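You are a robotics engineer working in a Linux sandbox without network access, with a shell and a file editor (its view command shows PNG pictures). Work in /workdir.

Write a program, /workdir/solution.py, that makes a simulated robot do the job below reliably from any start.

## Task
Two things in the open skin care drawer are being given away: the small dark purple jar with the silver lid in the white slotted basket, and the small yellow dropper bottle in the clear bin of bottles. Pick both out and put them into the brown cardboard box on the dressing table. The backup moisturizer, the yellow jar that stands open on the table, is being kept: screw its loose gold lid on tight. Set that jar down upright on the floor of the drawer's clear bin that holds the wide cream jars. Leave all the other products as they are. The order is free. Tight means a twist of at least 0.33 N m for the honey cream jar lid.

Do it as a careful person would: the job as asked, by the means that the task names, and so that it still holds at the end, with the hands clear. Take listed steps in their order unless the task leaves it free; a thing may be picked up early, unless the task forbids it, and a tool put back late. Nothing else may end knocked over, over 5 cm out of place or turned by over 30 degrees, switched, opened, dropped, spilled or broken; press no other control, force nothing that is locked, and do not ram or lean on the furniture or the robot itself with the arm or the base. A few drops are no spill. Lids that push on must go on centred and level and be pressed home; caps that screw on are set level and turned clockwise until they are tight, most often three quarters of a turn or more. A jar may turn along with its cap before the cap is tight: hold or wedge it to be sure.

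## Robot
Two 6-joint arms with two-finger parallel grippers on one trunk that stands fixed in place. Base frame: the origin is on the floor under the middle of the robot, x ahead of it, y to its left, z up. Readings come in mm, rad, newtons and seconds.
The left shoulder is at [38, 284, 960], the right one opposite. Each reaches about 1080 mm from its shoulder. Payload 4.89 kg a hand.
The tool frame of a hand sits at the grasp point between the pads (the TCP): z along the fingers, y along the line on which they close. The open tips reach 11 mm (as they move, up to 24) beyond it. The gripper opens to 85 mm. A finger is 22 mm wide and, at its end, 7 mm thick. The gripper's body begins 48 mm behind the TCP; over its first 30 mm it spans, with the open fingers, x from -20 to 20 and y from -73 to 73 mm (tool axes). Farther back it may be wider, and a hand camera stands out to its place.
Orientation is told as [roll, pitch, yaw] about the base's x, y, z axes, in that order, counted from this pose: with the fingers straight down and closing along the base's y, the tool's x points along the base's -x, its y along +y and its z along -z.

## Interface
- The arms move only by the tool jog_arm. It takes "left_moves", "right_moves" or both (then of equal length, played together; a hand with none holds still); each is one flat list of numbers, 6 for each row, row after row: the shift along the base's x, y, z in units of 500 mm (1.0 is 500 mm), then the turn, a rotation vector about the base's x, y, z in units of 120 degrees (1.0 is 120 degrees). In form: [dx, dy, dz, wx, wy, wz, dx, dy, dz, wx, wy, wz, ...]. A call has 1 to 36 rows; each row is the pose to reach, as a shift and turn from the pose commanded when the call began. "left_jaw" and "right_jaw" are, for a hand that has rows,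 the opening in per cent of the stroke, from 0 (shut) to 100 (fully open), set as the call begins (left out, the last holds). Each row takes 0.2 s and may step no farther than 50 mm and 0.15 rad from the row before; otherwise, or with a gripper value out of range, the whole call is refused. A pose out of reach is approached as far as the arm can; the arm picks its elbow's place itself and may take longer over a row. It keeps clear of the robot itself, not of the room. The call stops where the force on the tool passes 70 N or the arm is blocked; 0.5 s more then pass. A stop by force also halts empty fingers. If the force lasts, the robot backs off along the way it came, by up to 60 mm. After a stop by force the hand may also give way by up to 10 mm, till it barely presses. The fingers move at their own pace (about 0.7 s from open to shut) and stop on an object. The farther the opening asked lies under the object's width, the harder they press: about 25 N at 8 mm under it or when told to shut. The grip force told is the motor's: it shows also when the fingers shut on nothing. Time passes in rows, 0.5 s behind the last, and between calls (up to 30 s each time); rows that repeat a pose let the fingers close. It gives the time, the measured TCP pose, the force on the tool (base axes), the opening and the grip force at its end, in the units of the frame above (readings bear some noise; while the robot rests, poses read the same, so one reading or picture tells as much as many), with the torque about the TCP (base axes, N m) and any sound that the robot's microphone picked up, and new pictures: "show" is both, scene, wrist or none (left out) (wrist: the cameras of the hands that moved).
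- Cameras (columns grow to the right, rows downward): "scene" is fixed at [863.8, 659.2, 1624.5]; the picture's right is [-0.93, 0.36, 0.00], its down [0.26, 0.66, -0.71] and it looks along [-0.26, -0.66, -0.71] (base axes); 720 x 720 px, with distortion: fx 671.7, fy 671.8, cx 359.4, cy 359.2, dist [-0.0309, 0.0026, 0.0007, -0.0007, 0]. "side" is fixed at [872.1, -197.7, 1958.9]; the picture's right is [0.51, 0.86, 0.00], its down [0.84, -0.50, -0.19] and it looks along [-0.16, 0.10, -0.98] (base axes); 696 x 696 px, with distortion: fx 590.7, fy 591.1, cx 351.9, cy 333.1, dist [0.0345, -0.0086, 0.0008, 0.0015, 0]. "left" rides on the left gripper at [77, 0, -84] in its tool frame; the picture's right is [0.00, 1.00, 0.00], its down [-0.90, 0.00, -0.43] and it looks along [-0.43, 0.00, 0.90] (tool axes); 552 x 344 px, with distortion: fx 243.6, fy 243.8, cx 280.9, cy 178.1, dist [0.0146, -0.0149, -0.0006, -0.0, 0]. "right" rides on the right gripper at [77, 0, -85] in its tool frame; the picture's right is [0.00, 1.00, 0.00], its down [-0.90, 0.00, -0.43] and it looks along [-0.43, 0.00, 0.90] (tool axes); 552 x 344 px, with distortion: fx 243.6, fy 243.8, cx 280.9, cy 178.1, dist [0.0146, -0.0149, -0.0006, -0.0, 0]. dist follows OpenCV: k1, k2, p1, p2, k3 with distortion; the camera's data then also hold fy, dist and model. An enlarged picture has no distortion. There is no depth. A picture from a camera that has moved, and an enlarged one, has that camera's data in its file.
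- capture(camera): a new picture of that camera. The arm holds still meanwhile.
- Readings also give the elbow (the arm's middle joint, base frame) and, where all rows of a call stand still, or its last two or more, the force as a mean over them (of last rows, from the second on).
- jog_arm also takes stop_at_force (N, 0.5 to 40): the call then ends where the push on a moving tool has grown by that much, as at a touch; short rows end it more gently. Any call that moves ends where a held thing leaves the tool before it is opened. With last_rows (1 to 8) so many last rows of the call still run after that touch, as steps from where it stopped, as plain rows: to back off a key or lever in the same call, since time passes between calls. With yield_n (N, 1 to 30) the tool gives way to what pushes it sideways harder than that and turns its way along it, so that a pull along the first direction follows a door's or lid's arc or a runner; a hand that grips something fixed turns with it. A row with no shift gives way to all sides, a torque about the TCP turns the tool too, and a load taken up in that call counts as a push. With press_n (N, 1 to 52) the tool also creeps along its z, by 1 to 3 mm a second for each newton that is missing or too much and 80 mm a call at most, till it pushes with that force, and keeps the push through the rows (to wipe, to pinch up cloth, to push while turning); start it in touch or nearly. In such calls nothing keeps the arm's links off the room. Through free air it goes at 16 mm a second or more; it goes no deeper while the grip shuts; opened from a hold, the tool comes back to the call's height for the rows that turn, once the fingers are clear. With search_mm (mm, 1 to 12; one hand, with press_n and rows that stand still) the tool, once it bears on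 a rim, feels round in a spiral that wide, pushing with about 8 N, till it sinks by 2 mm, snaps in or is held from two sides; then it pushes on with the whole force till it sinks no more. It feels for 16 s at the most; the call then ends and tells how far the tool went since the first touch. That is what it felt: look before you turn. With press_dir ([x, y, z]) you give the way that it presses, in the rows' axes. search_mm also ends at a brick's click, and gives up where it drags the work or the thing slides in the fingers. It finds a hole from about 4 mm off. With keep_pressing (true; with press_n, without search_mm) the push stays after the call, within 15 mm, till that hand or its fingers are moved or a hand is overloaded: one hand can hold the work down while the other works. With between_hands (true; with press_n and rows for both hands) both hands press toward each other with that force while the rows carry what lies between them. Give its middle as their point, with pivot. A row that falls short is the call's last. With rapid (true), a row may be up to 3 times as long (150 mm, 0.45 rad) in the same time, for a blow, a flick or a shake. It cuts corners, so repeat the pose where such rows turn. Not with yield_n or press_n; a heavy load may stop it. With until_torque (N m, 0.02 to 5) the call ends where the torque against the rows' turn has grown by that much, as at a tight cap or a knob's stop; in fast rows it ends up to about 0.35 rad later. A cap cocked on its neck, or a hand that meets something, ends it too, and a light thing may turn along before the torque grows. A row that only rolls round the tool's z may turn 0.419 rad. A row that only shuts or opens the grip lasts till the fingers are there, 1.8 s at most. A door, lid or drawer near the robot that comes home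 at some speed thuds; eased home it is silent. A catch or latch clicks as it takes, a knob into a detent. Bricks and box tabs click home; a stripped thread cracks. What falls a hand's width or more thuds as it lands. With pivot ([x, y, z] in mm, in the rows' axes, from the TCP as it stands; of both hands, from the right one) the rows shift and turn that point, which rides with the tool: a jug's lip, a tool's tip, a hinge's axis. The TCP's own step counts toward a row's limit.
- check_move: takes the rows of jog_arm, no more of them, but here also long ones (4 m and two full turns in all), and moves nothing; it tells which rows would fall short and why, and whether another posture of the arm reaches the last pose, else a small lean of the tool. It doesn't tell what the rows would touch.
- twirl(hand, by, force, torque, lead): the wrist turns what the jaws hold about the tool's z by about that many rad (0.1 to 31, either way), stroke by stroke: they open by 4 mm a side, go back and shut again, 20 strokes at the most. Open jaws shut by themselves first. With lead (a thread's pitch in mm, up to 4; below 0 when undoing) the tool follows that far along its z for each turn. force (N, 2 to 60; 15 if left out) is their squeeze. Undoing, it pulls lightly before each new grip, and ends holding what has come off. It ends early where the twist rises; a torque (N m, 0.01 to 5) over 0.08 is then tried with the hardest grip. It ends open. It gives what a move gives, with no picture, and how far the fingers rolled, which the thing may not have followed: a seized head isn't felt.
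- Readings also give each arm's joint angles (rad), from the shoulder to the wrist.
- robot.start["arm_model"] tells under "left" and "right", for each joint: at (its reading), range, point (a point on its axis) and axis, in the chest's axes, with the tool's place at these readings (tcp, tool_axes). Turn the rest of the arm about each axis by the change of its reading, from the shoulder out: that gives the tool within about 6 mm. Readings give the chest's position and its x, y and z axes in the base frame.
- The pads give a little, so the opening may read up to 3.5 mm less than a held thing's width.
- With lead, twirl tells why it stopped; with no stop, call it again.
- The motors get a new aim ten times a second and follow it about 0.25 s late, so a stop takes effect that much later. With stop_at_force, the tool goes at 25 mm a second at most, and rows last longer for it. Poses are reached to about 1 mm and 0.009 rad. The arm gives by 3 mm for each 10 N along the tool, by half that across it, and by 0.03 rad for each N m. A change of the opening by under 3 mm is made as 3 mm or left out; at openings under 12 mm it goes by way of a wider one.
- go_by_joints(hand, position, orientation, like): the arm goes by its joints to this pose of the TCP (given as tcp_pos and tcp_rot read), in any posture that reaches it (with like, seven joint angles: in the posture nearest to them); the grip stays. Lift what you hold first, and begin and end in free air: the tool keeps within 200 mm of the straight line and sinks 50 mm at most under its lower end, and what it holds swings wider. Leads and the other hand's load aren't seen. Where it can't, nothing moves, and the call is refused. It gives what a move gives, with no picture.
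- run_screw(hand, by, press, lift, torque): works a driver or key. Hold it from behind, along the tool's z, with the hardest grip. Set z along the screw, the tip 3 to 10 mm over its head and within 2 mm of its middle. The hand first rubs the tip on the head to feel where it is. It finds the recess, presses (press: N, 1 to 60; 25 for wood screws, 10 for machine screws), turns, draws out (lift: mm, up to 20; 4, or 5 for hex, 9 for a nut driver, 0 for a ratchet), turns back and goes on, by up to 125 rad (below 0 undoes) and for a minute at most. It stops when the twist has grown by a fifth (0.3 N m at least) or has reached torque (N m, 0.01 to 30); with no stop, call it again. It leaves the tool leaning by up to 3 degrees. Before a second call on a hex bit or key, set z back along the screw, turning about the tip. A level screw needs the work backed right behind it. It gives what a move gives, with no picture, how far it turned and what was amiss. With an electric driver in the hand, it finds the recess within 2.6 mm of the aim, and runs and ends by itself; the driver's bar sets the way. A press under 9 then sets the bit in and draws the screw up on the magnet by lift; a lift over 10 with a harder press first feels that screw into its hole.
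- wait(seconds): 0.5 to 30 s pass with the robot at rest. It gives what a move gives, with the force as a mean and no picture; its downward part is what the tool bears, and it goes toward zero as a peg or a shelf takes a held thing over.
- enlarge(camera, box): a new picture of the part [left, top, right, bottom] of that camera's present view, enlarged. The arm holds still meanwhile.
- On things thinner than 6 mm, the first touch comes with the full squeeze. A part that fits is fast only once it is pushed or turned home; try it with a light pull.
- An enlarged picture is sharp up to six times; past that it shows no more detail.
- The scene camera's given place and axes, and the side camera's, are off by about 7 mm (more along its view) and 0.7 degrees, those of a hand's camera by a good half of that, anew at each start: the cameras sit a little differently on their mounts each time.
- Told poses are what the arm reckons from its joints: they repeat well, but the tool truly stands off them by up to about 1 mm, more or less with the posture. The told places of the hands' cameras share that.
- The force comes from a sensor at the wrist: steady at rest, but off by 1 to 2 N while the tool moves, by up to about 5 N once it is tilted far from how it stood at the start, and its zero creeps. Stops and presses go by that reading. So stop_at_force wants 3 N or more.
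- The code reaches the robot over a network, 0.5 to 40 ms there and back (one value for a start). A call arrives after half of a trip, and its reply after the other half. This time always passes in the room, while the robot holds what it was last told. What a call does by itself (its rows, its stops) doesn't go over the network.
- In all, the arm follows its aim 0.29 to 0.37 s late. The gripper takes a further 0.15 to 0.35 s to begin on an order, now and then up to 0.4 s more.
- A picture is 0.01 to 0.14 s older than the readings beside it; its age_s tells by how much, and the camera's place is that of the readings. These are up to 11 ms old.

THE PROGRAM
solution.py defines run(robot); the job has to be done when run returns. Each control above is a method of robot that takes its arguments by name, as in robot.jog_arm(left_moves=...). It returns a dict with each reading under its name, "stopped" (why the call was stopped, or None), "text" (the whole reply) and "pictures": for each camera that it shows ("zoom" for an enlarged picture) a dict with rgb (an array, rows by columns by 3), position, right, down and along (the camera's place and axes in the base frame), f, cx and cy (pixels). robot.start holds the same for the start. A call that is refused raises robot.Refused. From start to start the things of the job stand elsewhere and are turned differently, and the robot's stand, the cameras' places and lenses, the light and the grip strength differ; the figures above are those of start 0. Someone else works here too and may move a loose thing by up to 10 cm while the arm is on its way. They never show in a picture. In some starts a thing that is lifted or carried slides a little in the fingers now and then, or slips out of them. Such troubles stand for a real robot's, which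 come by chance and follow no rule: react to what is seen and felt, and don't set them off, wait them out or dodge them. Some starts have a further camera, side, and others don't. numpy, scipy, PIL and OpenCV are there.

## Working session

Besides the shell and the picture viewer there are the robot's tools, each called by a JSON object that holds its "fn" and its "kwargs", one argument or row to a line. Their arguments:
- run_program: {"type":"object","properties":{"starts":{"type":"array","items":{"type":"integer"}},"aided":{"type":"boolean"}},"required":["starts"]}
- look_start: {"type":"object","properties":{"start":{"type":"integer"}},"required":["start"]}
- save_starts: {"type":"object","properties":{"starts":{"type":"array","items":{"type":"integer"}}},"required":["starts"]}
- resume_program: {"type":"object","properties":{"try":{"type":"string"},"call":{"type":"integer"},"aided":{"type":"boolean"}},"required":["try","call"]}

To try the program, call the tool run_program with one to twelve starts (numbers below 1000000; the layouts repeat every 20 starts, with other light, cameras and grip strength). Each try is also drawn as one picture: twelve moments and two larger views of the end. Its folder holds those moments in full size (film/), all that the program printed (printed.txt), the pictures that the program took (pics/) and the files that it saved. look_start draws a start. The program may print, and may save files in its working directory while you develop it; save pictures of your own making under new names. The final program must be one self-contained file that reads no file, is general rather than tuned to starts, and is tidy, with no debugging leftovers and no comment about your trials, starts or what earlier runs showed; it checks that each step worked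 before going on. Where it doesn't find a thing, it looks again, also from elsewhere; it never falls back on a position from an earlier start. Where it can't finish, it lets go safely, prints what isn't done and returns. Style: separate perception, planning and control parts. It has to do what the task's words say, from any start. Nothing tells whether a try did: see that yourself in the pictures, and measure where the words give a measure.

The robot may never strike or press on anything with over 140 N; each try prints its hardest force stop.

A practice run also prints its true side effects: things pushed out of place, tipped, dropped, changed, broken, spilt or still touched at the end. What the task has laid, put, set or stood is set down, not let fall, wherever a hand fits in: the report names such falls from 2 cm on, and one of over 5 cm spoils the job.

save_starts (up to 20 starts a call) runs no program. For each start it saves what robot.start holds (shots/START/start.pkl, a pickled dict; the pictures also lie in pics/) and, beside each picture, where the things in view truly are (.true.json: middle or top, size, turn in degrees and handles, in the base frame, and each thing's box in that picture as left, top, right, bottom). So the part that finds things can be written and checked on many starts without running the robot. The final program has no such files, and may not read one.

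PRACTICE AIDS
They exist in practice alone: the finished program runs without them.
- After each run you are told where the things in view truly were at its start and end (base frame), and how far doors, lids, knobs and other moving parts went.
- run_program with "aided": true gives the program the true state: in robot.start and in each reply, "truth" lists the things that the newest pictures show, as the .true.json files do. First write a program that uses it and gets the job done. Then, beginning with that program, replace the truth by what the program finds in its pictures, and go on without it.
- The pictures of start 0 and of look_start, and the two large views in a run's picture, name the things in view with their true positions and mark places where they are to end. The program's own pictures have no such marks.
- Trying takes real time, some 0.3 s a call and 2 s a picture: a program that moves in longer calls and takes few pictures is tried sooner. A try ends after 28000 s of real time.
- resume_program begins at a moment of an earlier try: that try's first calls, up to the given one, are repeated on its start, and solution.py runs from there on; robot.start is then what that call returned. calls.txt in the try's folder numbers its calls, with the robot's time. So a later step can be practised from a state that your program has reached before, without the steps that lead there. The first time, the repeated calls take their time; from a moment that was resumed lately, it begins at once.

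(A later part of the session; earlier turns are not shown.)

View /workdir/dev/all_scene0.png

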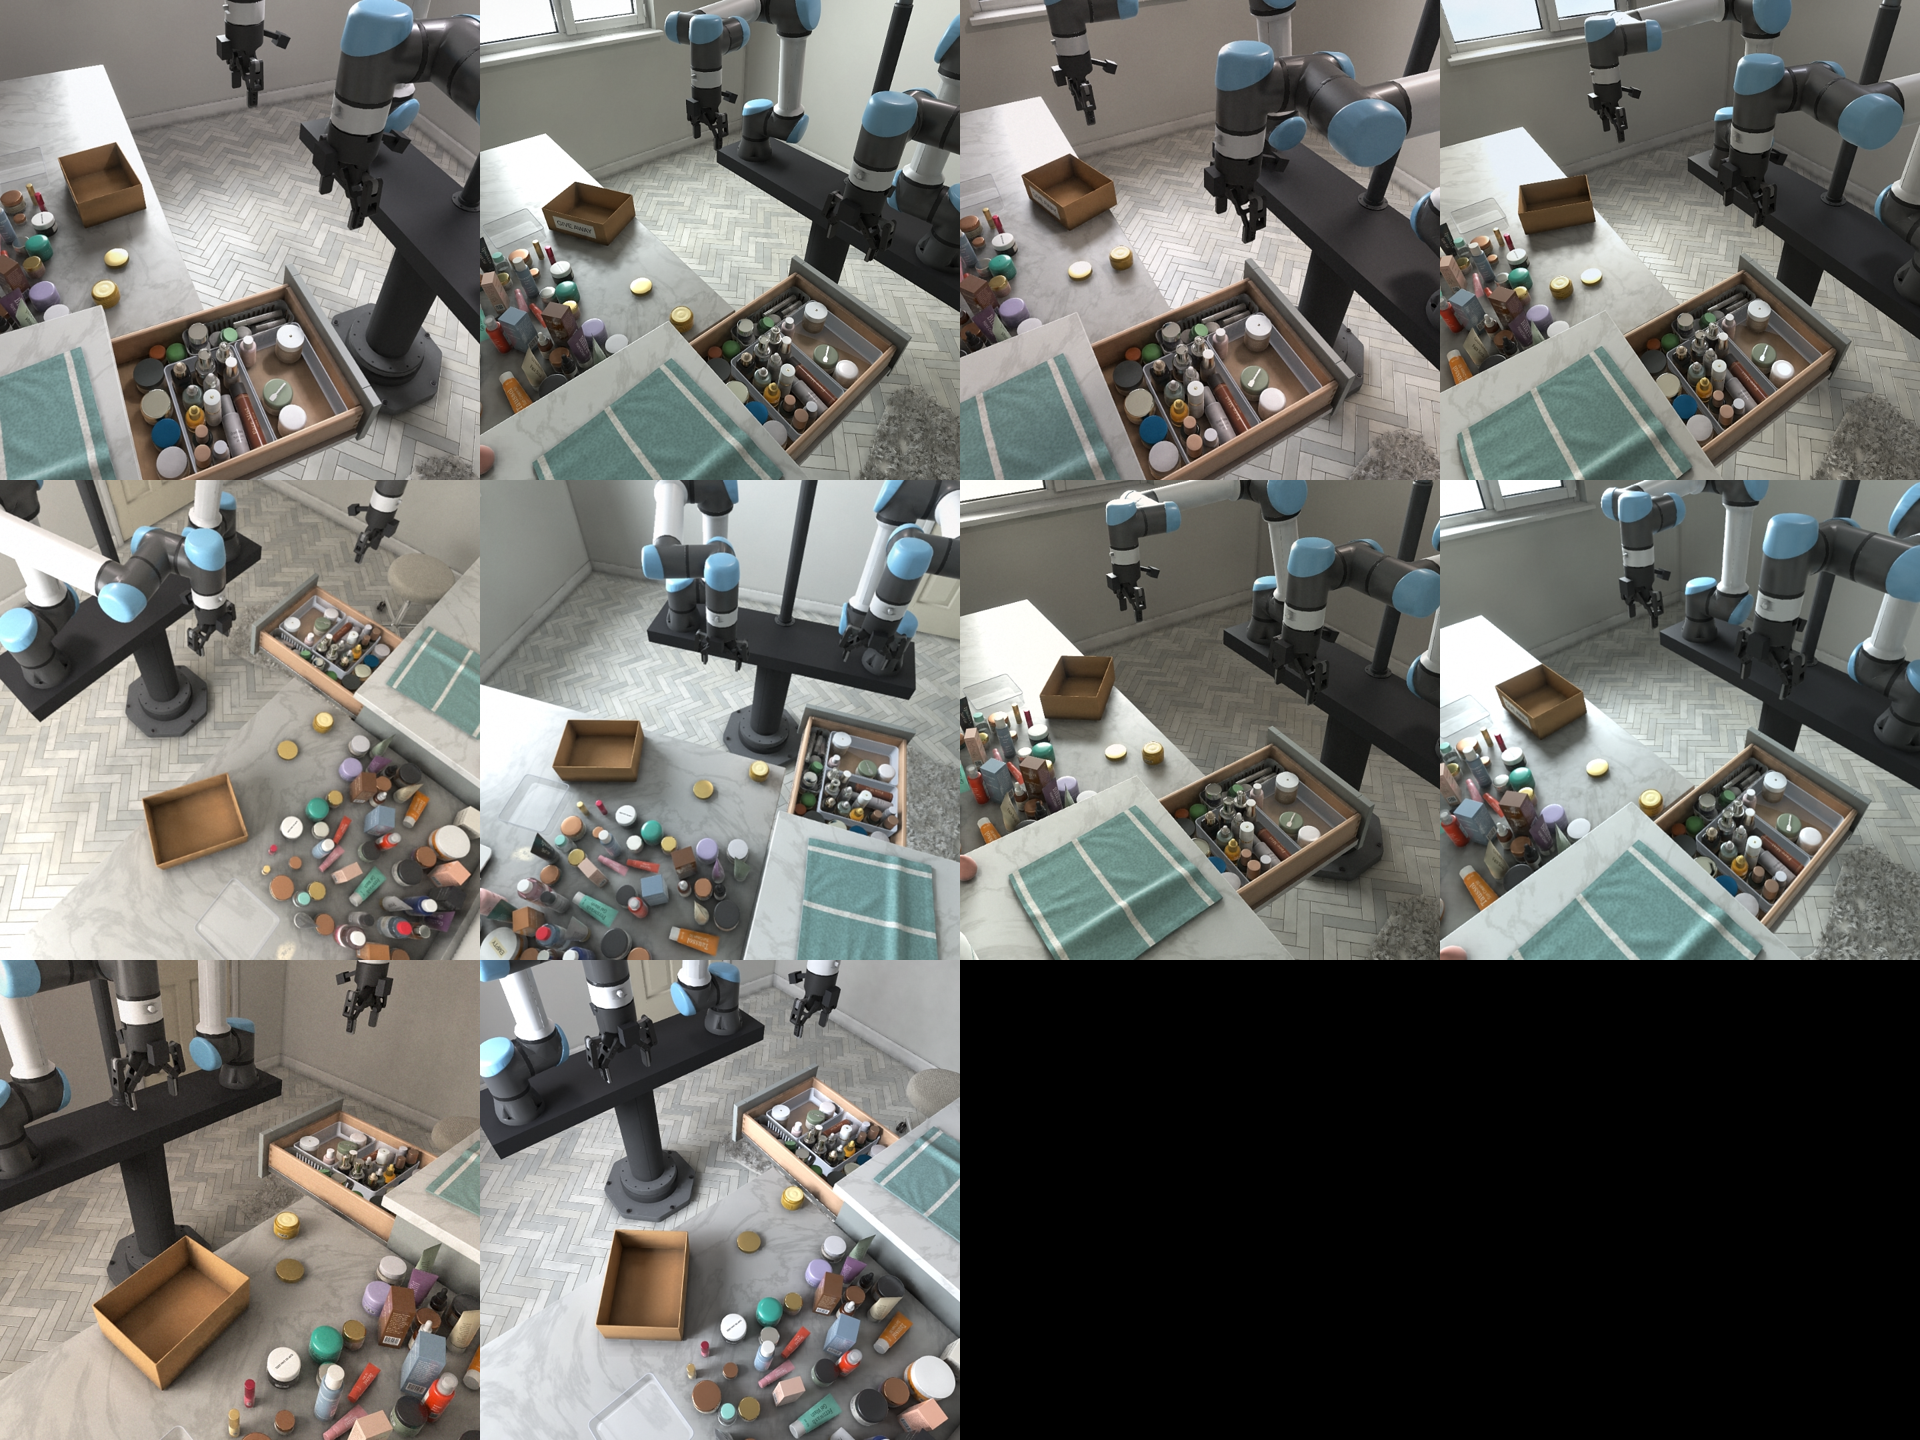

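View /workdir/dev/all_side1.png

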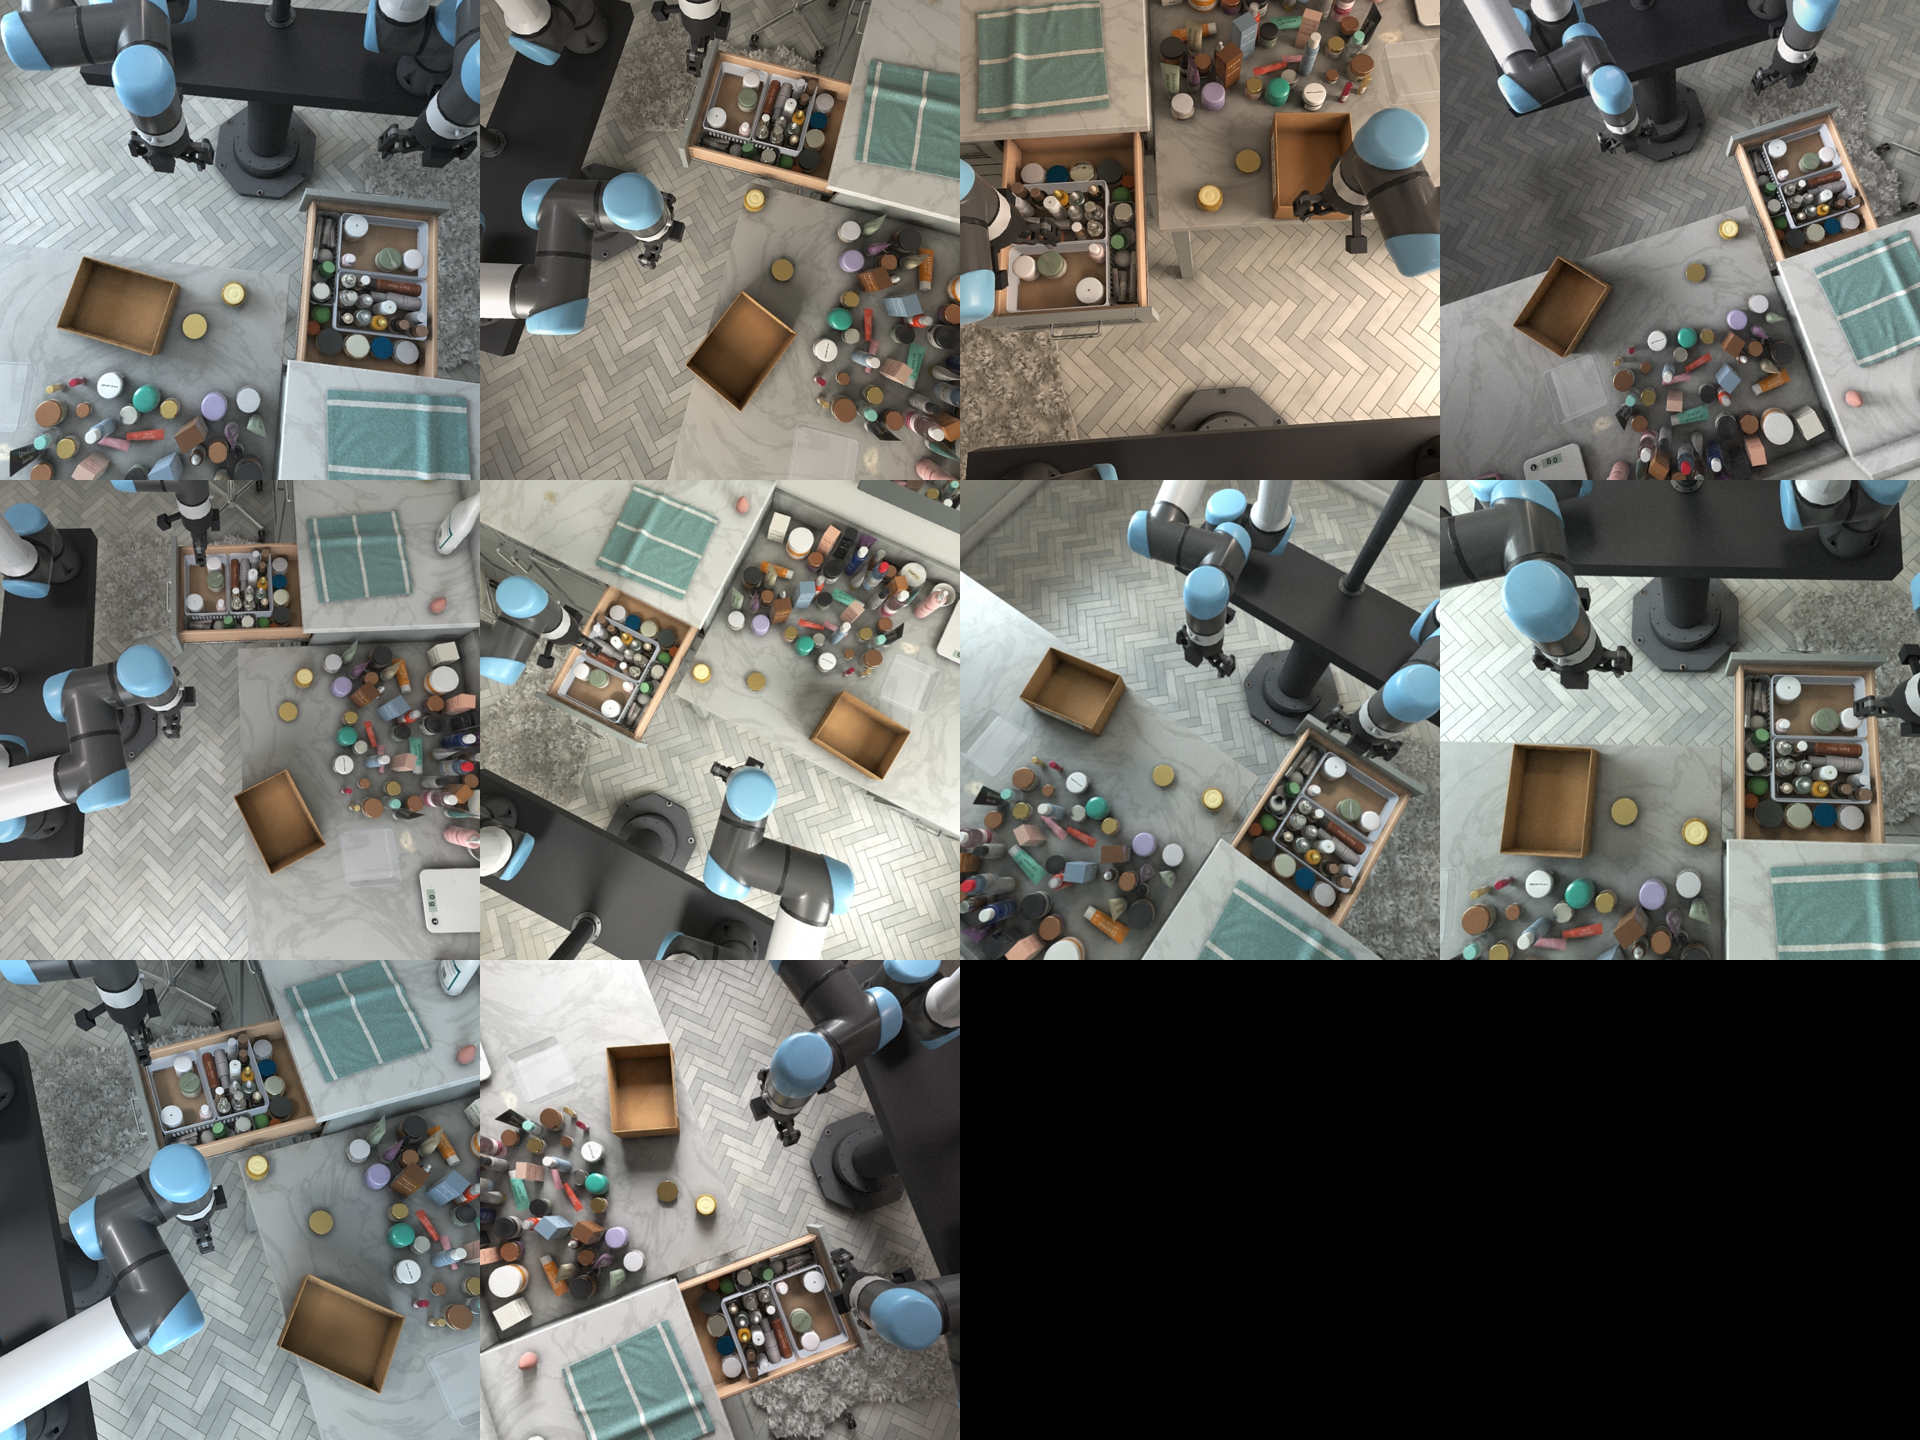

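```bash
cd /workdir; python3 - <<'E'
import json,glob,pickle
import numpy as np
A={}
for s in range(20):
    T={}
    for f in glob.glob(f'shots/{s}/pics/*.true.json'):
        for t in json.load(open(f))['things']: T[t['name']]=t
    o=np.array(T['cream bin']['top']);o[2]=0
    for n,t in T.items():
        A.setdefault(n,[]).append((s,(np.array(t.get('centre',t.get('top')))-o).tolist(),t['size'],t['yaw'],t.get('tilt'),t.get('foot_top_z')))
for n,l in A.items():
    if n in ('honey cream jar','give-away box'):
        print(n); 
        for x in l: print('    ',x[:2],x[3])
    else: print(n,len(l),l[0], np.ptp([x[1] for x in l],axis=0))
E
```

```text
retinol cream jar 20 (0, [139.0, -156.0, 779.0], [41.0, 40.0, 42.0], 0.0, 0, [758.0, 800.0]) [0. 0. 0.]
give-away box
     (0, [247.0, -743.0, 805.0]) 97.0
     (1, [234.0, -843.0, 805.0]) 120.0
     (2, [194.0, -786.0, 805.0]) 108.0
     (3, [221.0, -831.0, 805.0]) -18.0
     (4, [219.0, -812.0, 805.0]) -119.0
     (5, [249.0, -819.0, 805.0]) -73.0
     (6, [225.0, -785.0, 805.0]) 52.0
     (7, [238.0, -811.0, 805.0]) 93.0
     (8, [201.0, -724.0, 805.0]) -81.0
     (9, [218.0, -745.0, 805.0]) -39.0
     (10, [233.0, -650.0, 805.0]) -99.0
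     (11, [200.0, -700.0, 805.0]) -113.0
     (12, [222.0, -610.0, 805.0]) 176.0
     (13, [230.0, -883.0, 805.0]) -50.0
     (14, [206.0, -801.0, 805.0]) 115.0
     (15, [241.0, -835.0, 805.0]) 84.0
     (16, [219.0, -830.0, 805.0]) 102.0
     (17, [237.0, -628.0, 805.0]) -2.0
     (18, [210.0, -731.0, 805.0]) -40.0
     (19, [221.0, -753.0, 805.0]) -106.0
glow oil bottle 20 (0, [199.0, 3.0, 757.0], [38.0, 38.0, 47.0], -90.0, 0, [733.0, 780.0]) [0. 0. 0.]
honey cream jar
     (0, [307.0, -349.0, 780.0]) -29.0
     (1, [243.0, -289.0, 780.0]) -59.0
     (2, [151.0, -447.0, 780.0]) 115.0
     (3, [353.0, -466.0, 780.0]) -176.0
     (4, [286.0, -317.0, 780.0]) 100.0
     (5, [152.0, -314.0, 780.0]) 45.0
     (6, [182.0, -389.0, 780.0]) -10.0
     (7, [235.0, -263.0, 780.0]) -167.0
     (8, [163.0, -377.0, 780.0]) -106.0
     (9, [233.0, -279.0, 780.0]) 147.0
     (10, [171.0, -375.0, 780.0]) 94.0
     (11, [134.0, -290.0, 780.0]) -29.0
     (12, [167.0, -362.0, 780.0]) -2.0
     (13, [165.0, -317.0, 780.0]) 159.0
     (14, [320.0, -354.0, 780.0]) -150.0
     (15, [203.0, -286.0, 780.0]) 133.0
     (16, [235.0, -308.0, 780.0]) 68.0
     (17, [305.0, -296.0, 780.0]) 105.0
     (18, [144.0, -277.0, 780.0]) -87.0
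     (19, [170.0, -387.0, 780.0]) -14.0
cream bin 20 (0, [0.0, 0.0, 734.0], [217.0, 143.0], -90.0, None, None) [0. 0. 0.]
neck cream jar lid 18 (0, [-41.0, -75.0, 790.0], [59.0, 59.0, 16.0], -90.0, 0, [782.0, 798.0]) [0. 0. 0.]
rose lotion bottle cap 20 (0, [51.0, -89.0, 807.0], [21.0, 21.0, 22.0], -90.0, 0, [796.0, 817.0]) [0. 0. 0.]
neck cream jar 12 (0, [-41.0, -75.0, 764.0], [58.0, 57.0, 62.0], -90.0, 0, [733.0, 795.0]) [0. 0. 0.]
vitamin serum bottle cap 20 (0, [103.0, -52.0, 802.0], [23.0, 23.0, 40.0], -90.0, 0, [782.0, 821.0]) [0. 0. 0.]
renewing serum bottle dropper 19 (0, [104.0, -87.0, 786.0], [22.0, 22.0, 87.0], -90.0, 0, [743.0, 830.0]) [0. 1. 0.]
cream spatula 13 (0, [32.0, 21.0, 780.0], [10.0, 48.0, 2.0], -62.0, 0, [779.0, 781.0]) [0. 0. 0.]
lip care stick 4 (0, [-31.0, -144.0, 750.0], [15.0, 15.0, 65.0], -96.0, 92, [741.0, 759.0]) [0. 0. 0.]
plumping cream jar lid 11 (0, [32.0, 21.0, 771.0], [60.0, 60.0, 17.0], -90.0, 0, [762.0, 779.0]) [0. 0. 0.]
lip shine stick 4 (0, [-22.0, -128.0, 750.0], [13.0, 13.0, 73.0], 92.0, 99, [736.0, 763.0]) [0. 0. 0.]
lip shine stick cap 2 (0, [-49.0, -129.0, 745.0], [13.0, 13.0, 28.0], 92.0, 99, [736.0, 754.0]) [0. 0. 0.]
rose lotion bottle 12 (0, [51.0, -89.0, 768.0], [35.0, 35.0, 69.0], -90.0, 0, [733.0, 802.0]) [0. 0. 0.]
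day lotion bottle cap 13 (1, [163.0, 7.0, 813.0], [32.0, 32.0, 35.0], -90.0, 0, [796.0, 830.0]) [0. 0. 0.]
essence bottle cap 18 (1, [147.0, -84.0, 809.0], [31.0, 31.0, 42.0], -90.0, 0, [788.0, 829.0]) [0. 0. 0.]
barrier cream jar lid 6 (1, [28.0, 80.0, 776.0], [53.0, 53.0, 17.0], -90.0, 0, [767.0, 784.0]) [0. 0. 0.]
peptide serum bottle dropper 14 (1, [150.0, -40.0, 783.0], [23.0, 23.0, 81.0], -90.0, 0, [743.0, 823.0]) [0. 0. 0.]
lip scrub jar lid 11 (2, [74.0, -138.0, 775.0], [34.0, 34.0, 11.0], 111.0, 22, [761.0, 788.0]) [0. 0. 0.]
retinol cream jar lid 7 (2, [139.0, -156.0, 794.0], [42.0, 42.0, 19.0], 0.0, 0, [784.0, 803.0]) [0. 0. 0.]
lip scrub jar 2 (3, [78.0, -140.0, 763.0], [42.0, 41.0, 28.0], 111.0, 22, [739.0, 787.0]) [0. 0. 0.]
face mist bottle cap 5 (4, [177.0, 91.0, 801.0], [24.0, 24.0, 24.0], -50.0, 0, [789.0, 812.0]) [0. 0. 0.]
night serum bottle cap 1 (4, [210.0, 90.0, 800.0], [29.0, 29.0, 33.0], -60.0, 0, [784.0, 816.0]) [0. 0. 0.]
cleansing oil bottle cap 2 (4, [199.0, 50.0, 792.0], [24.0, 24.0, 31.0], -70.0, 0, [777.0, 807.0]) [0. 0. 0.]
honey cream jar lid 1 (5, [262.0, -465.0, 766.0], [62.0, 62.0, 12.0], -90.0, 0, [760.0, 772.0]) [0. 0. 0.]
black serum bottle dropper 1 (7, [200.0, -86.0, 781.0], [26.0, 26.0, 76.0], -89.0, 0, [743.0, 818.0]) [0. 0. 0.]
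long lip serum pen 2 (13, [-9.0, -169.0, 753.0], [14.0, 14.0, 113.0], -93.0, 90, [743.0, 763.0]) [0. 0. 0.]
lip butter tube cap 1 (13, [-55.0, -155.0, 743.0], [15.0, 15.0, 20.0], 90.0, 82, [734.0, 752.0]) [0. 0. 0.]
calming serum bottle dropper 1 (15, [190.0, -39.0, 774.0], [22.0, 22.0, 63.0], -90.0, 0, [743.0, 805.0]) [0. 0. 0.]
```

```bash
cd /workdir; cat > dev/base.py <<'E'
import numpy as np, pickle, os, sys
from scipy.spatial.transform import Rotation as Rot
R0=np.diag([-1.,1,-1])
def rot(roll=0,pitch=0,yaw=0): return Rot.from_euler('xyz',[roll,pitch,yaw]).as_matrix()@R0
class Bot:
    def __init__(s,robot):
        s.r=robot; s.last=robot.start; s.log=[]
    def upd(s,rep):
        s.last={**s.last,**rep}; return rep
    def pose(s,h): return np.array(s.last[h+'_tcp_pos']),rot(*s.last[h+'_tcp_rot'])
    def rows(s,h,p,R,step=45,ang=0.14):
        p0,Ra=s.pose(h); d=np.array(p,float)-p0; w=Rot.from_matrix(R@Ra.T).as_rotvec()
        n=int(max(1,np.ceil(np.linalg.norm(d)/step),np.ceil(np.linalg.norm(w)/ang)))
        return [np.r_[d*k/n/500,w*k/n/np.radians(120)] for k in range(1,n+1)]
    def move(s,h,p,R=None,jaw=None,step=45,ang=0.14,hold=0,**kw):
        if R is None: R=s.pose(h)[1]
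        while True:
            rows=s.rows(h,p,R,step,ang); rows+= [rows[-1]]*hold
            a={h+'_moves':[float(x) for r in rows[:36] for x in r]}
            if jaw is not None: a[h+'_jaw']=float(jaw)
            rep=s.upd(s.r.jog_arm(**a,**kw))
            if len(rows)<=36 or rep['stopped']: break
        print(h,'->',np.round(p,1),'at',rep[h+'_tcp_pos'],rep[h+'_tcp_rot'],'w',rep[h+'_width'],'gf',rep[h+'_grasp_force'],'F',rep[h+'_wrist_force'],'T',rep[h+'_wrist_torque'],rep['stopped'])
        return rep
    def pic(s,cam,box=None):
        rep=s.r.capture(camera=cam) if box is None else s.r.enlarge(camera=cam,box=box)
        return rep
E
cat dev/base.py > solution.py; cat >> solution.py <<'E'
def run(robot):
    b=Bot(robot)
    print(os.getcwd(), os.listdir('.'), os.path.exists('/workdir/dev'), [m for m in dir(robot) if not m.startswith('_')])
    print(robot.start['truth'] if 'truth' in robot.start else None)
    rep=b.move('left',[720,250,1000],rot(0,0,0),show='wrist')
    print(rep['text']); print({k:v for k,v in rep.items() if k not in('text','pictures','truth')})
    rep=b.move('left',[680,250,1000],rot(0,0.43,0))
    rep=b.pic('left'); print(rep['text']); print(rep.keys())
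    rep=b.pic('left',[130,40,430,300]); print(rep['text']); print({k:(v if k!='rgb' else v.shape) for k,v in rep['pictures']['zoom'].items()})
    b.move('left',[780,280,930],rot(0,0.43,0))
    b.pic('left'); b.pic('left',[200,100,360,260])
    b.move('left',[740,130,930],rot(0,0.43,0))
    b.pic('left'); b.pic('left',[200,100,360,260])
    b.move('left',[640,130,900],rot(0,0,0))
    b.pic('left'); b.pic('left',[200,100,360,260])
    b.move('left',[720,288,900],rot(0,0,0))
    b.pic('left'); b.pic('left',[200,100,360,260])
    b.move('left',[520,350,1100],rot(0,0,0))
    b.move('right',[760,-150,950],rot(0,0,0))
    b.pic('right'); b.pic('right',[200,60,420,260])
    b.move('right',[830,-130,850],rot(0,0,0))
    b.pic('right'); 
    b.pic('scene',[300,0,480,180])
    b.pic('scene',[170,420,570,720])
    print(robot.check_move(right_moves=[0.2,0.13,-0.14,0,0,0])['text'])
    print(robot.check_move(right_moves=[0.2,0.13,-0.14,0,0,0]).keys())
E
```

```text
(no output)
```

{"fn": "run_program", "kwargs": {
  "starts": [0],
  "aided": true
}}

```text
start 0: the program ran to its end; ended at 20 s after 26 calls; force stops 0; side effects: none; picture: runs/002_start0/film.png
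truly, at the start (base frame, mm): retinol cream jar middle [757.0, 129.0, 779.0], turned 0.0 degrees; give-away box middle [865.0, -458.0, 805.0], turned 97.0 degrees; glow oil bottle middle [817.0, 288.0, 757.0], turned -90.0 degrees; honey cream jar middle [925.0, -64.0, 780.0], turned -29.0 degrees; cream bin top [618.0, 285.0, 734.0], turned -90.0 degrees; neck cream jar lid middle [577.0, 210.0, 790.0], turned -90.0 degrees; rose lotion bottle cap middle [669.0, 196.0, 807.0], turned -90.0 degrees; neck cream jar middle [577.0, 210.0, 764.0], turned -90.0 degrees; vitamin serum bottle cap middle [721.0, 233.0, 802.0], turned -90.0 degrees; renewing serum bottle dropper middle [722.0, 198.0, 786.0], turned -90.0 degrees; cream spatula middle [650.0, 306.0, 780.0], turned -62.0 degrees; lip care stick middle [587.0, 141.0, 750.0], turned -96.0 degrees; plumping cream jar lid middle [650.0, 306.0, 771.0], turned -90.0 degrees; lip shine stick middle [596.0, 157.0, 750.0], turned 92.0 degrees; lip shine stick cap middle [569.0, 156.0, 745.0], turned 92.0 degrees; rose lotion bottle middle [669.0, 196.0, 768.0], turned -90.0 degrees
truly, at the end (base frame, mm): retinol cream jar middle [757.0, 129.0, 779.0], turned 0.0 degrees; give-away box middle [865.0, -458.0, 805.0], turned 97.0 degrees; glow oil bottle middle [817.0, 288.0, 757.0], turned -90.0 degrees; honey cream jar middle [925.0, -64.0, 780.0], turned -29.0 degrees; cream bin top [618.0, 285.0, 734.0], turned -90.0 degrees; honey cream jar lid middle [880.0, -180.0, 766.0], turned -90.0 degrees; day cream jar lid middle [1035.0, -25.0, 798.0], turned -40.0 degrees; sleep cream jar lid middle [1060.0, -105.0, 797.0], turned -132.0 degrees; day cream jar middle [1035.0, -25.0, 781.0], turned -40.0 degrees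; sleep cream jar middle [1060.0, -105.0, 781.0], turned -132.0 degrees; shea butter jar lid middle [1078.0, -211.0, 795.0], turned -16.0 degrees; eye cream jar lid middle [849.0, 121.0, 756.0], turned -90.0 degrees; shea butter jar middle [1078.0, -211.0, 779.0], turned -16.0 degrees; aloe cream jar lid middle [1060.0, -270.0, 803.0], turned -15.0 degrees; eye cream jar middle [849.0, 121.0, 745.0], turned -90.0 degrees; retinol cream jar lid middle [757.0, 129.0, 794.0], turned 0.0 degrees
': [-0.002, 0.003, 0.002], 'left_wrist_force': [-0.3, -0.1, -0.3], 'left_wrist_torque': [0.01, -0.05, 0.0], 'left_width': 85.3, 'left_grasp_force': 0.0, 'left_joint angles': [0.052, 0.461, 0.0, 1.363, 1.82, 1.569, 0.054], 'left_elbow': [249.1, 402.9, 1341.0], 'right_tcp_pos': [532.7, -173.7, 1162.2], 'right_tcp_rot': [0.0, 0.0, 0.0], 'right_wrist_force': [0.4, -0.1, -0.3], 'right_wrist_torque': [0.04, 0.07, -0.01], 'right_width': 85.3, 'right_grasp_force': 0.0, 'right_joint angles': [0.227, 0.058, 0.0, 1.463, 1.52, 1.571, 0.227], 'right_elbow': [82.1, -407.9, 1384.1], "left joints allow a turn about the tool's z of": [2.967, -2.967], 'chest position': [0.0, -0.1, 960.0], 'chest axes': [[1.0, -0.0001, 0.0], [0.0001, 1.0, 0.0001], [0.0, -0.0001, 1.0]]}
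left -> [ 680  250 1000] at [680.1, 249.5, 999.9] [-0.002, 0.424, 0.0] w 85.3 gf 0.1 F [-0.5, 1.2, 0.6] T [-0.14, -0.1, 0.05] None
taken
dict_keys(['stopped', 'text', 'taken', 'truth', 'pictures'])
1.34 times; it has an f, cx and cy of its own
{'position': array([ 645.5,  249.4, 1108.2]), 'right': array([-0.0026,  1.    , -0.0015]), 'down': array([0.9998, 0.0026, 0.0188]), 'along': array([ 0.0188, -0.0015, -0.9998]), 'f': 326.1, 'cx': 277.1, 'cy': 183.8, 'age_s': 0.1, 'rgb': (347, 552, 3)}
left -> [780 280 930] at [780.3, 280.2, 929.6] [0.002, 0.435, 0.001] w 85.3 gf 0.0 F [-0.2, 1.3, 0.2] T [-0.17, -0.04, 0.06] None
left -> [740 130 930] at [740.4, 131.0, 930.6] [0.002, 0.433, 0.001] w 85.3 gf 0.0 F [-0.6, 0.9, 0.3] T [-0.1, -0.08, 0.02] None
left -> [640 130 900] at [640.5, 129.1, 899.2] [0.005, -0.004, -0.004] w 85.3 gf 0.1 F [-0.1, 0.2, 0.0] T [-0.04, -0.02, 0.01] None
left -> [720 288 900] at [719.1, 287.0, 900.2] [-0.001, -0.002, -0.003] w 85.3 gf 0.0 F [-0.4, -0.6, -0.3] T [0.09, -0.04, 0.0] None
left -> [ 520  350 1100] at [519.9, 351.2, 1099.9] [-0.001, -0.002, -0.003] w 85.3 gf 0.1 F [0.0, 0.4, 0.1] T [-0.06, 0.0, -0.01] None
right -> [ 760 -150  950] at [759.8, -150.2, 950.9] [0.0, 0.0, 0.0] w 85.3 gf 0.2 F [-0.1, 0.1, -0.3] T [-0.01, 0.01, -0.01] None
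right -> [ 830 -130  850] at [830.2, -130.0, 849.9] [0.0, 0.002, 0.0] w 85.3 gf 0.2 F [0.2, -0.1, 0.7] T [0.0, 0.03, 0.02] None
right hand would fall short: row 1 (row 1: joint 3 at its end (1 is at the shoulder); short by 18.0 mm and 0.0 rad; no clear posture reaches the last pose from here; it does with the tool turned by [0.367, -0.367, 0.0] rad about the base axes)
dict_keys(['stopped', 'text', 'right hand would fall short', 'truth', 'pictures'])
```

```bash
cd /workdir; ls runs runs/002_start0 runs/002_start0/pics; head -c 5000 runs/002_start0/printed.txt | cut -c1-700; cat runs/002_start0/calls.txt | cut -c1-200
```

```text
runs:
002_start0

runs/002_start0:
calls.txt
film
film.png
pics
printed.txt
solution.py

runs/002_start0/pics:
000_left.json
000_left.png
000_right.json
000_right.png
000_scene.json
000_scene.png
000_side.json
000_side.png
001_left.json
001_left.png
003_left.json
003_left.png
004_zoom.json
004_zoom.png
006_left.json
006_left.png
007_zoom.json
007_zoom.png
010_left.json
010_left.png
011_zoom.json
011_zoom.png
013_left.json
013_left.png
014_zoom.json
014_zoom.png
016_left.json
016_left.png
017_zoom.json
017_zoom.png
021_right.json
021_right.png
022_zoom.json
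022_zoom.png
024_right.json
024_right.png
025_zoom.json
025_zoom.png
026_zoom.json
026_zoom.png
/workdir/runs/002_start0 ['.link', 'solution.py', 'printed.txt', 'pics'] True ['Refused', 'start']
[{'name': 'retinol cream jar', 'centre': [757.0, 129.0, 779.0], 'size': [41.0, 40.0, 42.0], 'yaw': 0.0, 'tilt': 0, 'foot_top_z': [758.0, 800.0]}, {'name': 'give-away box', 'centre': [865.0, -458.0, 805.0], 'size': [240.0, 180.0, 90.0], 'yaw': 97.0, 'tilt': 0, 'foot_top_z': [760.0, 850.0]}, {'name': 'glow oil bottle', 'centre': [817.0, 288.0, 757.0], 'size': [38.0, 38.0, 47.0], 'yaw': -90.0, 'tilt': 0, 'foot_top_z': [733.0, 780.0]}, {'name': 'honey cream jar', 'centre': [925.0, -64.0, 780.0], 'size': [62.0, 61.0, 40.0], 'yaw': -29.0, 'tilt': 0, 'foot_top_z': [760.0, 799.0]}, {'name': 'cream bin', 'top': [618.0, 285.0, 734.0], 'size': [217.0, 143.0], 'yaw': -90.0}, {'name': 'neck cream jar lid
left -> [ 720  250 1000] at [719.7, 250.4, 1000.3] [-0.002, 0.003, 0.002] w 85.3 gf 0.0 F [-0.3, -0.1, -0.3] T [0.01, -0.05, 0.0] None
time: 1.9
left_tcp_pos: [719.7, 250.4, 1000.3]
left_tcp_rot: [-0.002, 0.003, 0.002]
left_wrist_force: [-0.3, -0.1, -0.3]
left_wrist_torque: [0.01, -0.05, 0.0]
left_width: 85.3
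left_grasp_force: 0.0
left_joint angles: [0.052, 0.461, 0.0, 1.363, 1.82, 1.569, 0.054]
left_elbow: [249.1, 402.9, 1341.0]
right_tcp_pos: [532.7, -173.7, 1162.2]
right_tcp_rot: [0.0, 0.0, 0.0]
right_wrist_force: [0.4, -0.1, -0.3]
right_wrist_torque: [0.04, 0.07, -0.01]
right_width: 85.3
right_grasp_force: 0.0
right_joint angles: [0.227, 0.058, 0.0, 1.463, 1.52, 1.571, 0.227]
right_elbow: [82.1, -407.9, 1384.1]
left joints allow a turn about the tool's z of: [2.967, -2.967]
chest position: [0.0, -0.1, 960.0]
chest axes: [[1.0, -0.0001, 0.0], [0.0001, 1.0, 0.0001], [0.0, -0.0001, 1.0]]
{'stopped': None, 'time': 1.9, 'left_tcp_pos': [719.7, 250.4, 1000.3], 'left_tcp_rot': [-0.002, 0.003, 0.002], 'left_wrist_force': [-0.3, -0.1, -0.3], 'left_wrist_torque': [0.01, -0.05, 0.0], 'left_width': 85.3, 'left_grasp_force': 0.0, 'left_joint angles': [0.052, 0.461, 0.0, 1.363, 1.82, 1.569, 0.054], 'left_elbow': [249.1, 402.9, 1341.0], 'right_tcp_pos': [532.7, -173.7, 1162.2], 'right_tcp_rot': [0.0, 0.0, 0.0], 'right_wrist_force': [0.4, -0.1, -0.3], 'right_wrist_torque': [0.04, 0.07, -0.01], 'right_width': 85.3, 'right_grasp_force': 0.0, 'right_joint angles': [0.227, 0.058, 0.0, 1.463, 1.52, 1.571, 0.227], 'right_elbow': [82.1, -407.9, 1384.1], "left joints allow a turn about the tool'
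left -> [ 680  250 1000] at [680.1, 249.5, 999.9] [-0.002, 0.424, 0.0] w 85.3 gf 0.1 F [-0.5, 1.2, 0.6] T [-0.14, -0.1, 0.05] None
taken
dict_keys(['stopped', 'text', 'taken', 'truth', 'pictures'])
1.34 times; it has an f, cx and cy of its own
{'position': array([ 645.5,  249.4, 1108.2]), 'right': array([-0.0026,  1.    , -0.0015]), 'down': array([0.9998, 0.0026, 0.0188]), 'along': array([ 0.0188, -0.0015, -0.9998]), 'f': 326.1, 'cx': 277.1, 'cy': 183.8, 'age_s': 0.1, 'rgb': (347, 552, 3)}
left -> [780 280 930] at [780.3, 280.2, 929.6] [0.002, 0.435, 0.001] w 85.3 gf 0.0 F [-0.2, 1.3, 0.2] T [-0.17, -0.04, 0.06] None
left -> [740 130 930] at [740.4, 131.0, 930.6] [0.002, 0.433, 0.001] w 85.3 gf 0.0 F [-0.6, 0.9, 0.3] T [-0.1, -0.08, 0.02] None
left -> [640 130 900] at [640.5, 129.1, 899.2] [0.005, -0.004, -0.004] w 85.3 gf 0.1 F [-0
1 1.9 s jog_arm
2 3.4 s jog_arm
3 3.5 s capture
4 3.5 s enlarge
5 4.8 s jog_arm
6 4.8 s capture
7 4.8 s enlarge
8 7.2 s jog_arm
9 7.3 s capture
10 7.3 s enlarge
11 9.7 s jog_arm
12 9.7 s capture
13 9.8 s enlarge
14 12.2 s jog_arm
15 12.2 s capture
16 12.2 s enlarge
17 15.2 s jog_arm
18 18.3 s jog_arm
19 18.3 s capture
20 18.3 s enlarge
21 19.8 s jog_arm
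22 19.8 s capture
23 19.8 s enlarge
24 19.8 s enlarge
25 19.9 s check_move
26 19.9 s check_move
```

```bash
cd /workdir; cat > dev/sheet.py <<'E'
import sys
from PIL import Image, ImageDraw
def sheet(files,out,cols=3,w=640):
    ims=[Image.open(f).convert('RGB') for f in files]
    ims=[im.resize((w,int(im.height*w/im.width)),Image.LANCZOS) for im in ims]
    rows=[ims[i:i+cols] for i in range(0,len(ims),cols)]
    H=sum(max(i.height for i in r) for r in rows)
    W=Image.new('RGB',(w*cols,H)); y=0;k=0
    for r in rows:
        for j,im in enumerate(r):
            W.paste(im,(j*w,y)); ImageDraw.Draw(W).text((j*w+4,y+4),files[k][-32:],fill=(255,0,0)); k+=1
        y+=max(i.height for i in r)
    W.save(out)
if __name__=='__main__':
    sheet(sys.argv[4:],sys.argv[1],int(sys.argv[2]),int(sys.argv[3]))
E
P=runs/002_start0/pics; python3 dev/sheet.py dev/a.png 2 800 $P/003_left.png $P/004_zoom.png $P/006_left.png $P/007_zoom.png $P/010_left.png $P/011_zoom.png;  python3 dev/sheet.py dev/b.png 3 600 $P/013_left.png $P/014_zoom.png $P/016_left.png $P/017_zoom.png $P/021_right.png $P/022_zoom.png $P/024_right.png $P/025_zoom.png $P/026_zoom.png; for f in $P/*zoom.json; do cat $f; echo; done; file $P/*zoom.png
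```

```text
{"position": [645.5, 249.4, 1108.2], "right": [-0.0026, 1.0, -0.0015], "down": [0.9998, 0.0026, 0.0188], "along": [0.0188, -0.0015, -0.9998], "f": 326.1, "cx": 277.1, "cy": 183.8, "age_s": 0.1}
{"position": [746.6, 280.2, 1038.0], "right": [-0.0016, 1.0, 0.0015], "down": [0.9999, 0.0016, 0.01], "along": [0.01, 0.0015, -0.9999], "f": 529.0, "cx": 277.8, "cy": 169.0, "age_s": 0.083}
{"position": [706.5, 130.4, 1039.0], "right": [-0.0018, 1.0, 0.0023], "down": [0.9999, 0.0017, 0.0118], "along": [0.0118, 0.0023, -0.9999], "f": 529.0, "cx": 277.8, "cy": 169.0, "age_s": 0.078}
{"position": [563.9, 128.6, 982.9], "right": [0.0019, 1.0, 0.0048], "down": [0.9013, -0.0038, 0.433], "along": [0.433, 0.0035, -0.9014], "f": 529.0, "cx": 277.8, "cy": 169.0, "age_s": 0.105}
{"position": [642.7, 287.5, 984.2], "right": [0.0022, 1.0, -0.0018], "down": [0.9021, -0.0011, 0.4317], "along": [0.4317, -0.0025, -0.9021], "f": 529.0, "cx": 277.8, "cy": 169.0, "age_s": 0.109}
{"position": [683.3, -149.2, 1035.1], "right": [-0.001, 1.0, 0.0005], "down": [0.9032, 0.0007, 0.4293], "along": [0.4293, 0.0009, -0.9032], "f": 423.6, "cx": 225.5, "cy": 204.3, "age_s": 0.086}
{"position": [863.8, 659.2, 1624.5], "right": [-0.9322, 0.3618, 0.0], "down": [0.2562, 0.6602, -0.706], "along": [-0.2555, -0.6582, -0.7082], "f": 2634.5, "cx": 237.9, "cy": 1424.6, "age_s": 0.106}
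{"position": [863.8, 659.2, 1624.5], "right": [-0.9322, 0.3618, 0.0], "down": [0.2562, 0.6602, -0.706], "along": [-0.2555, -0.6582, -0.7082], "f": 1196.0, "cx": 340.2, "cy": 58.5, "age_s": 0.08}bash: file: command not found
```

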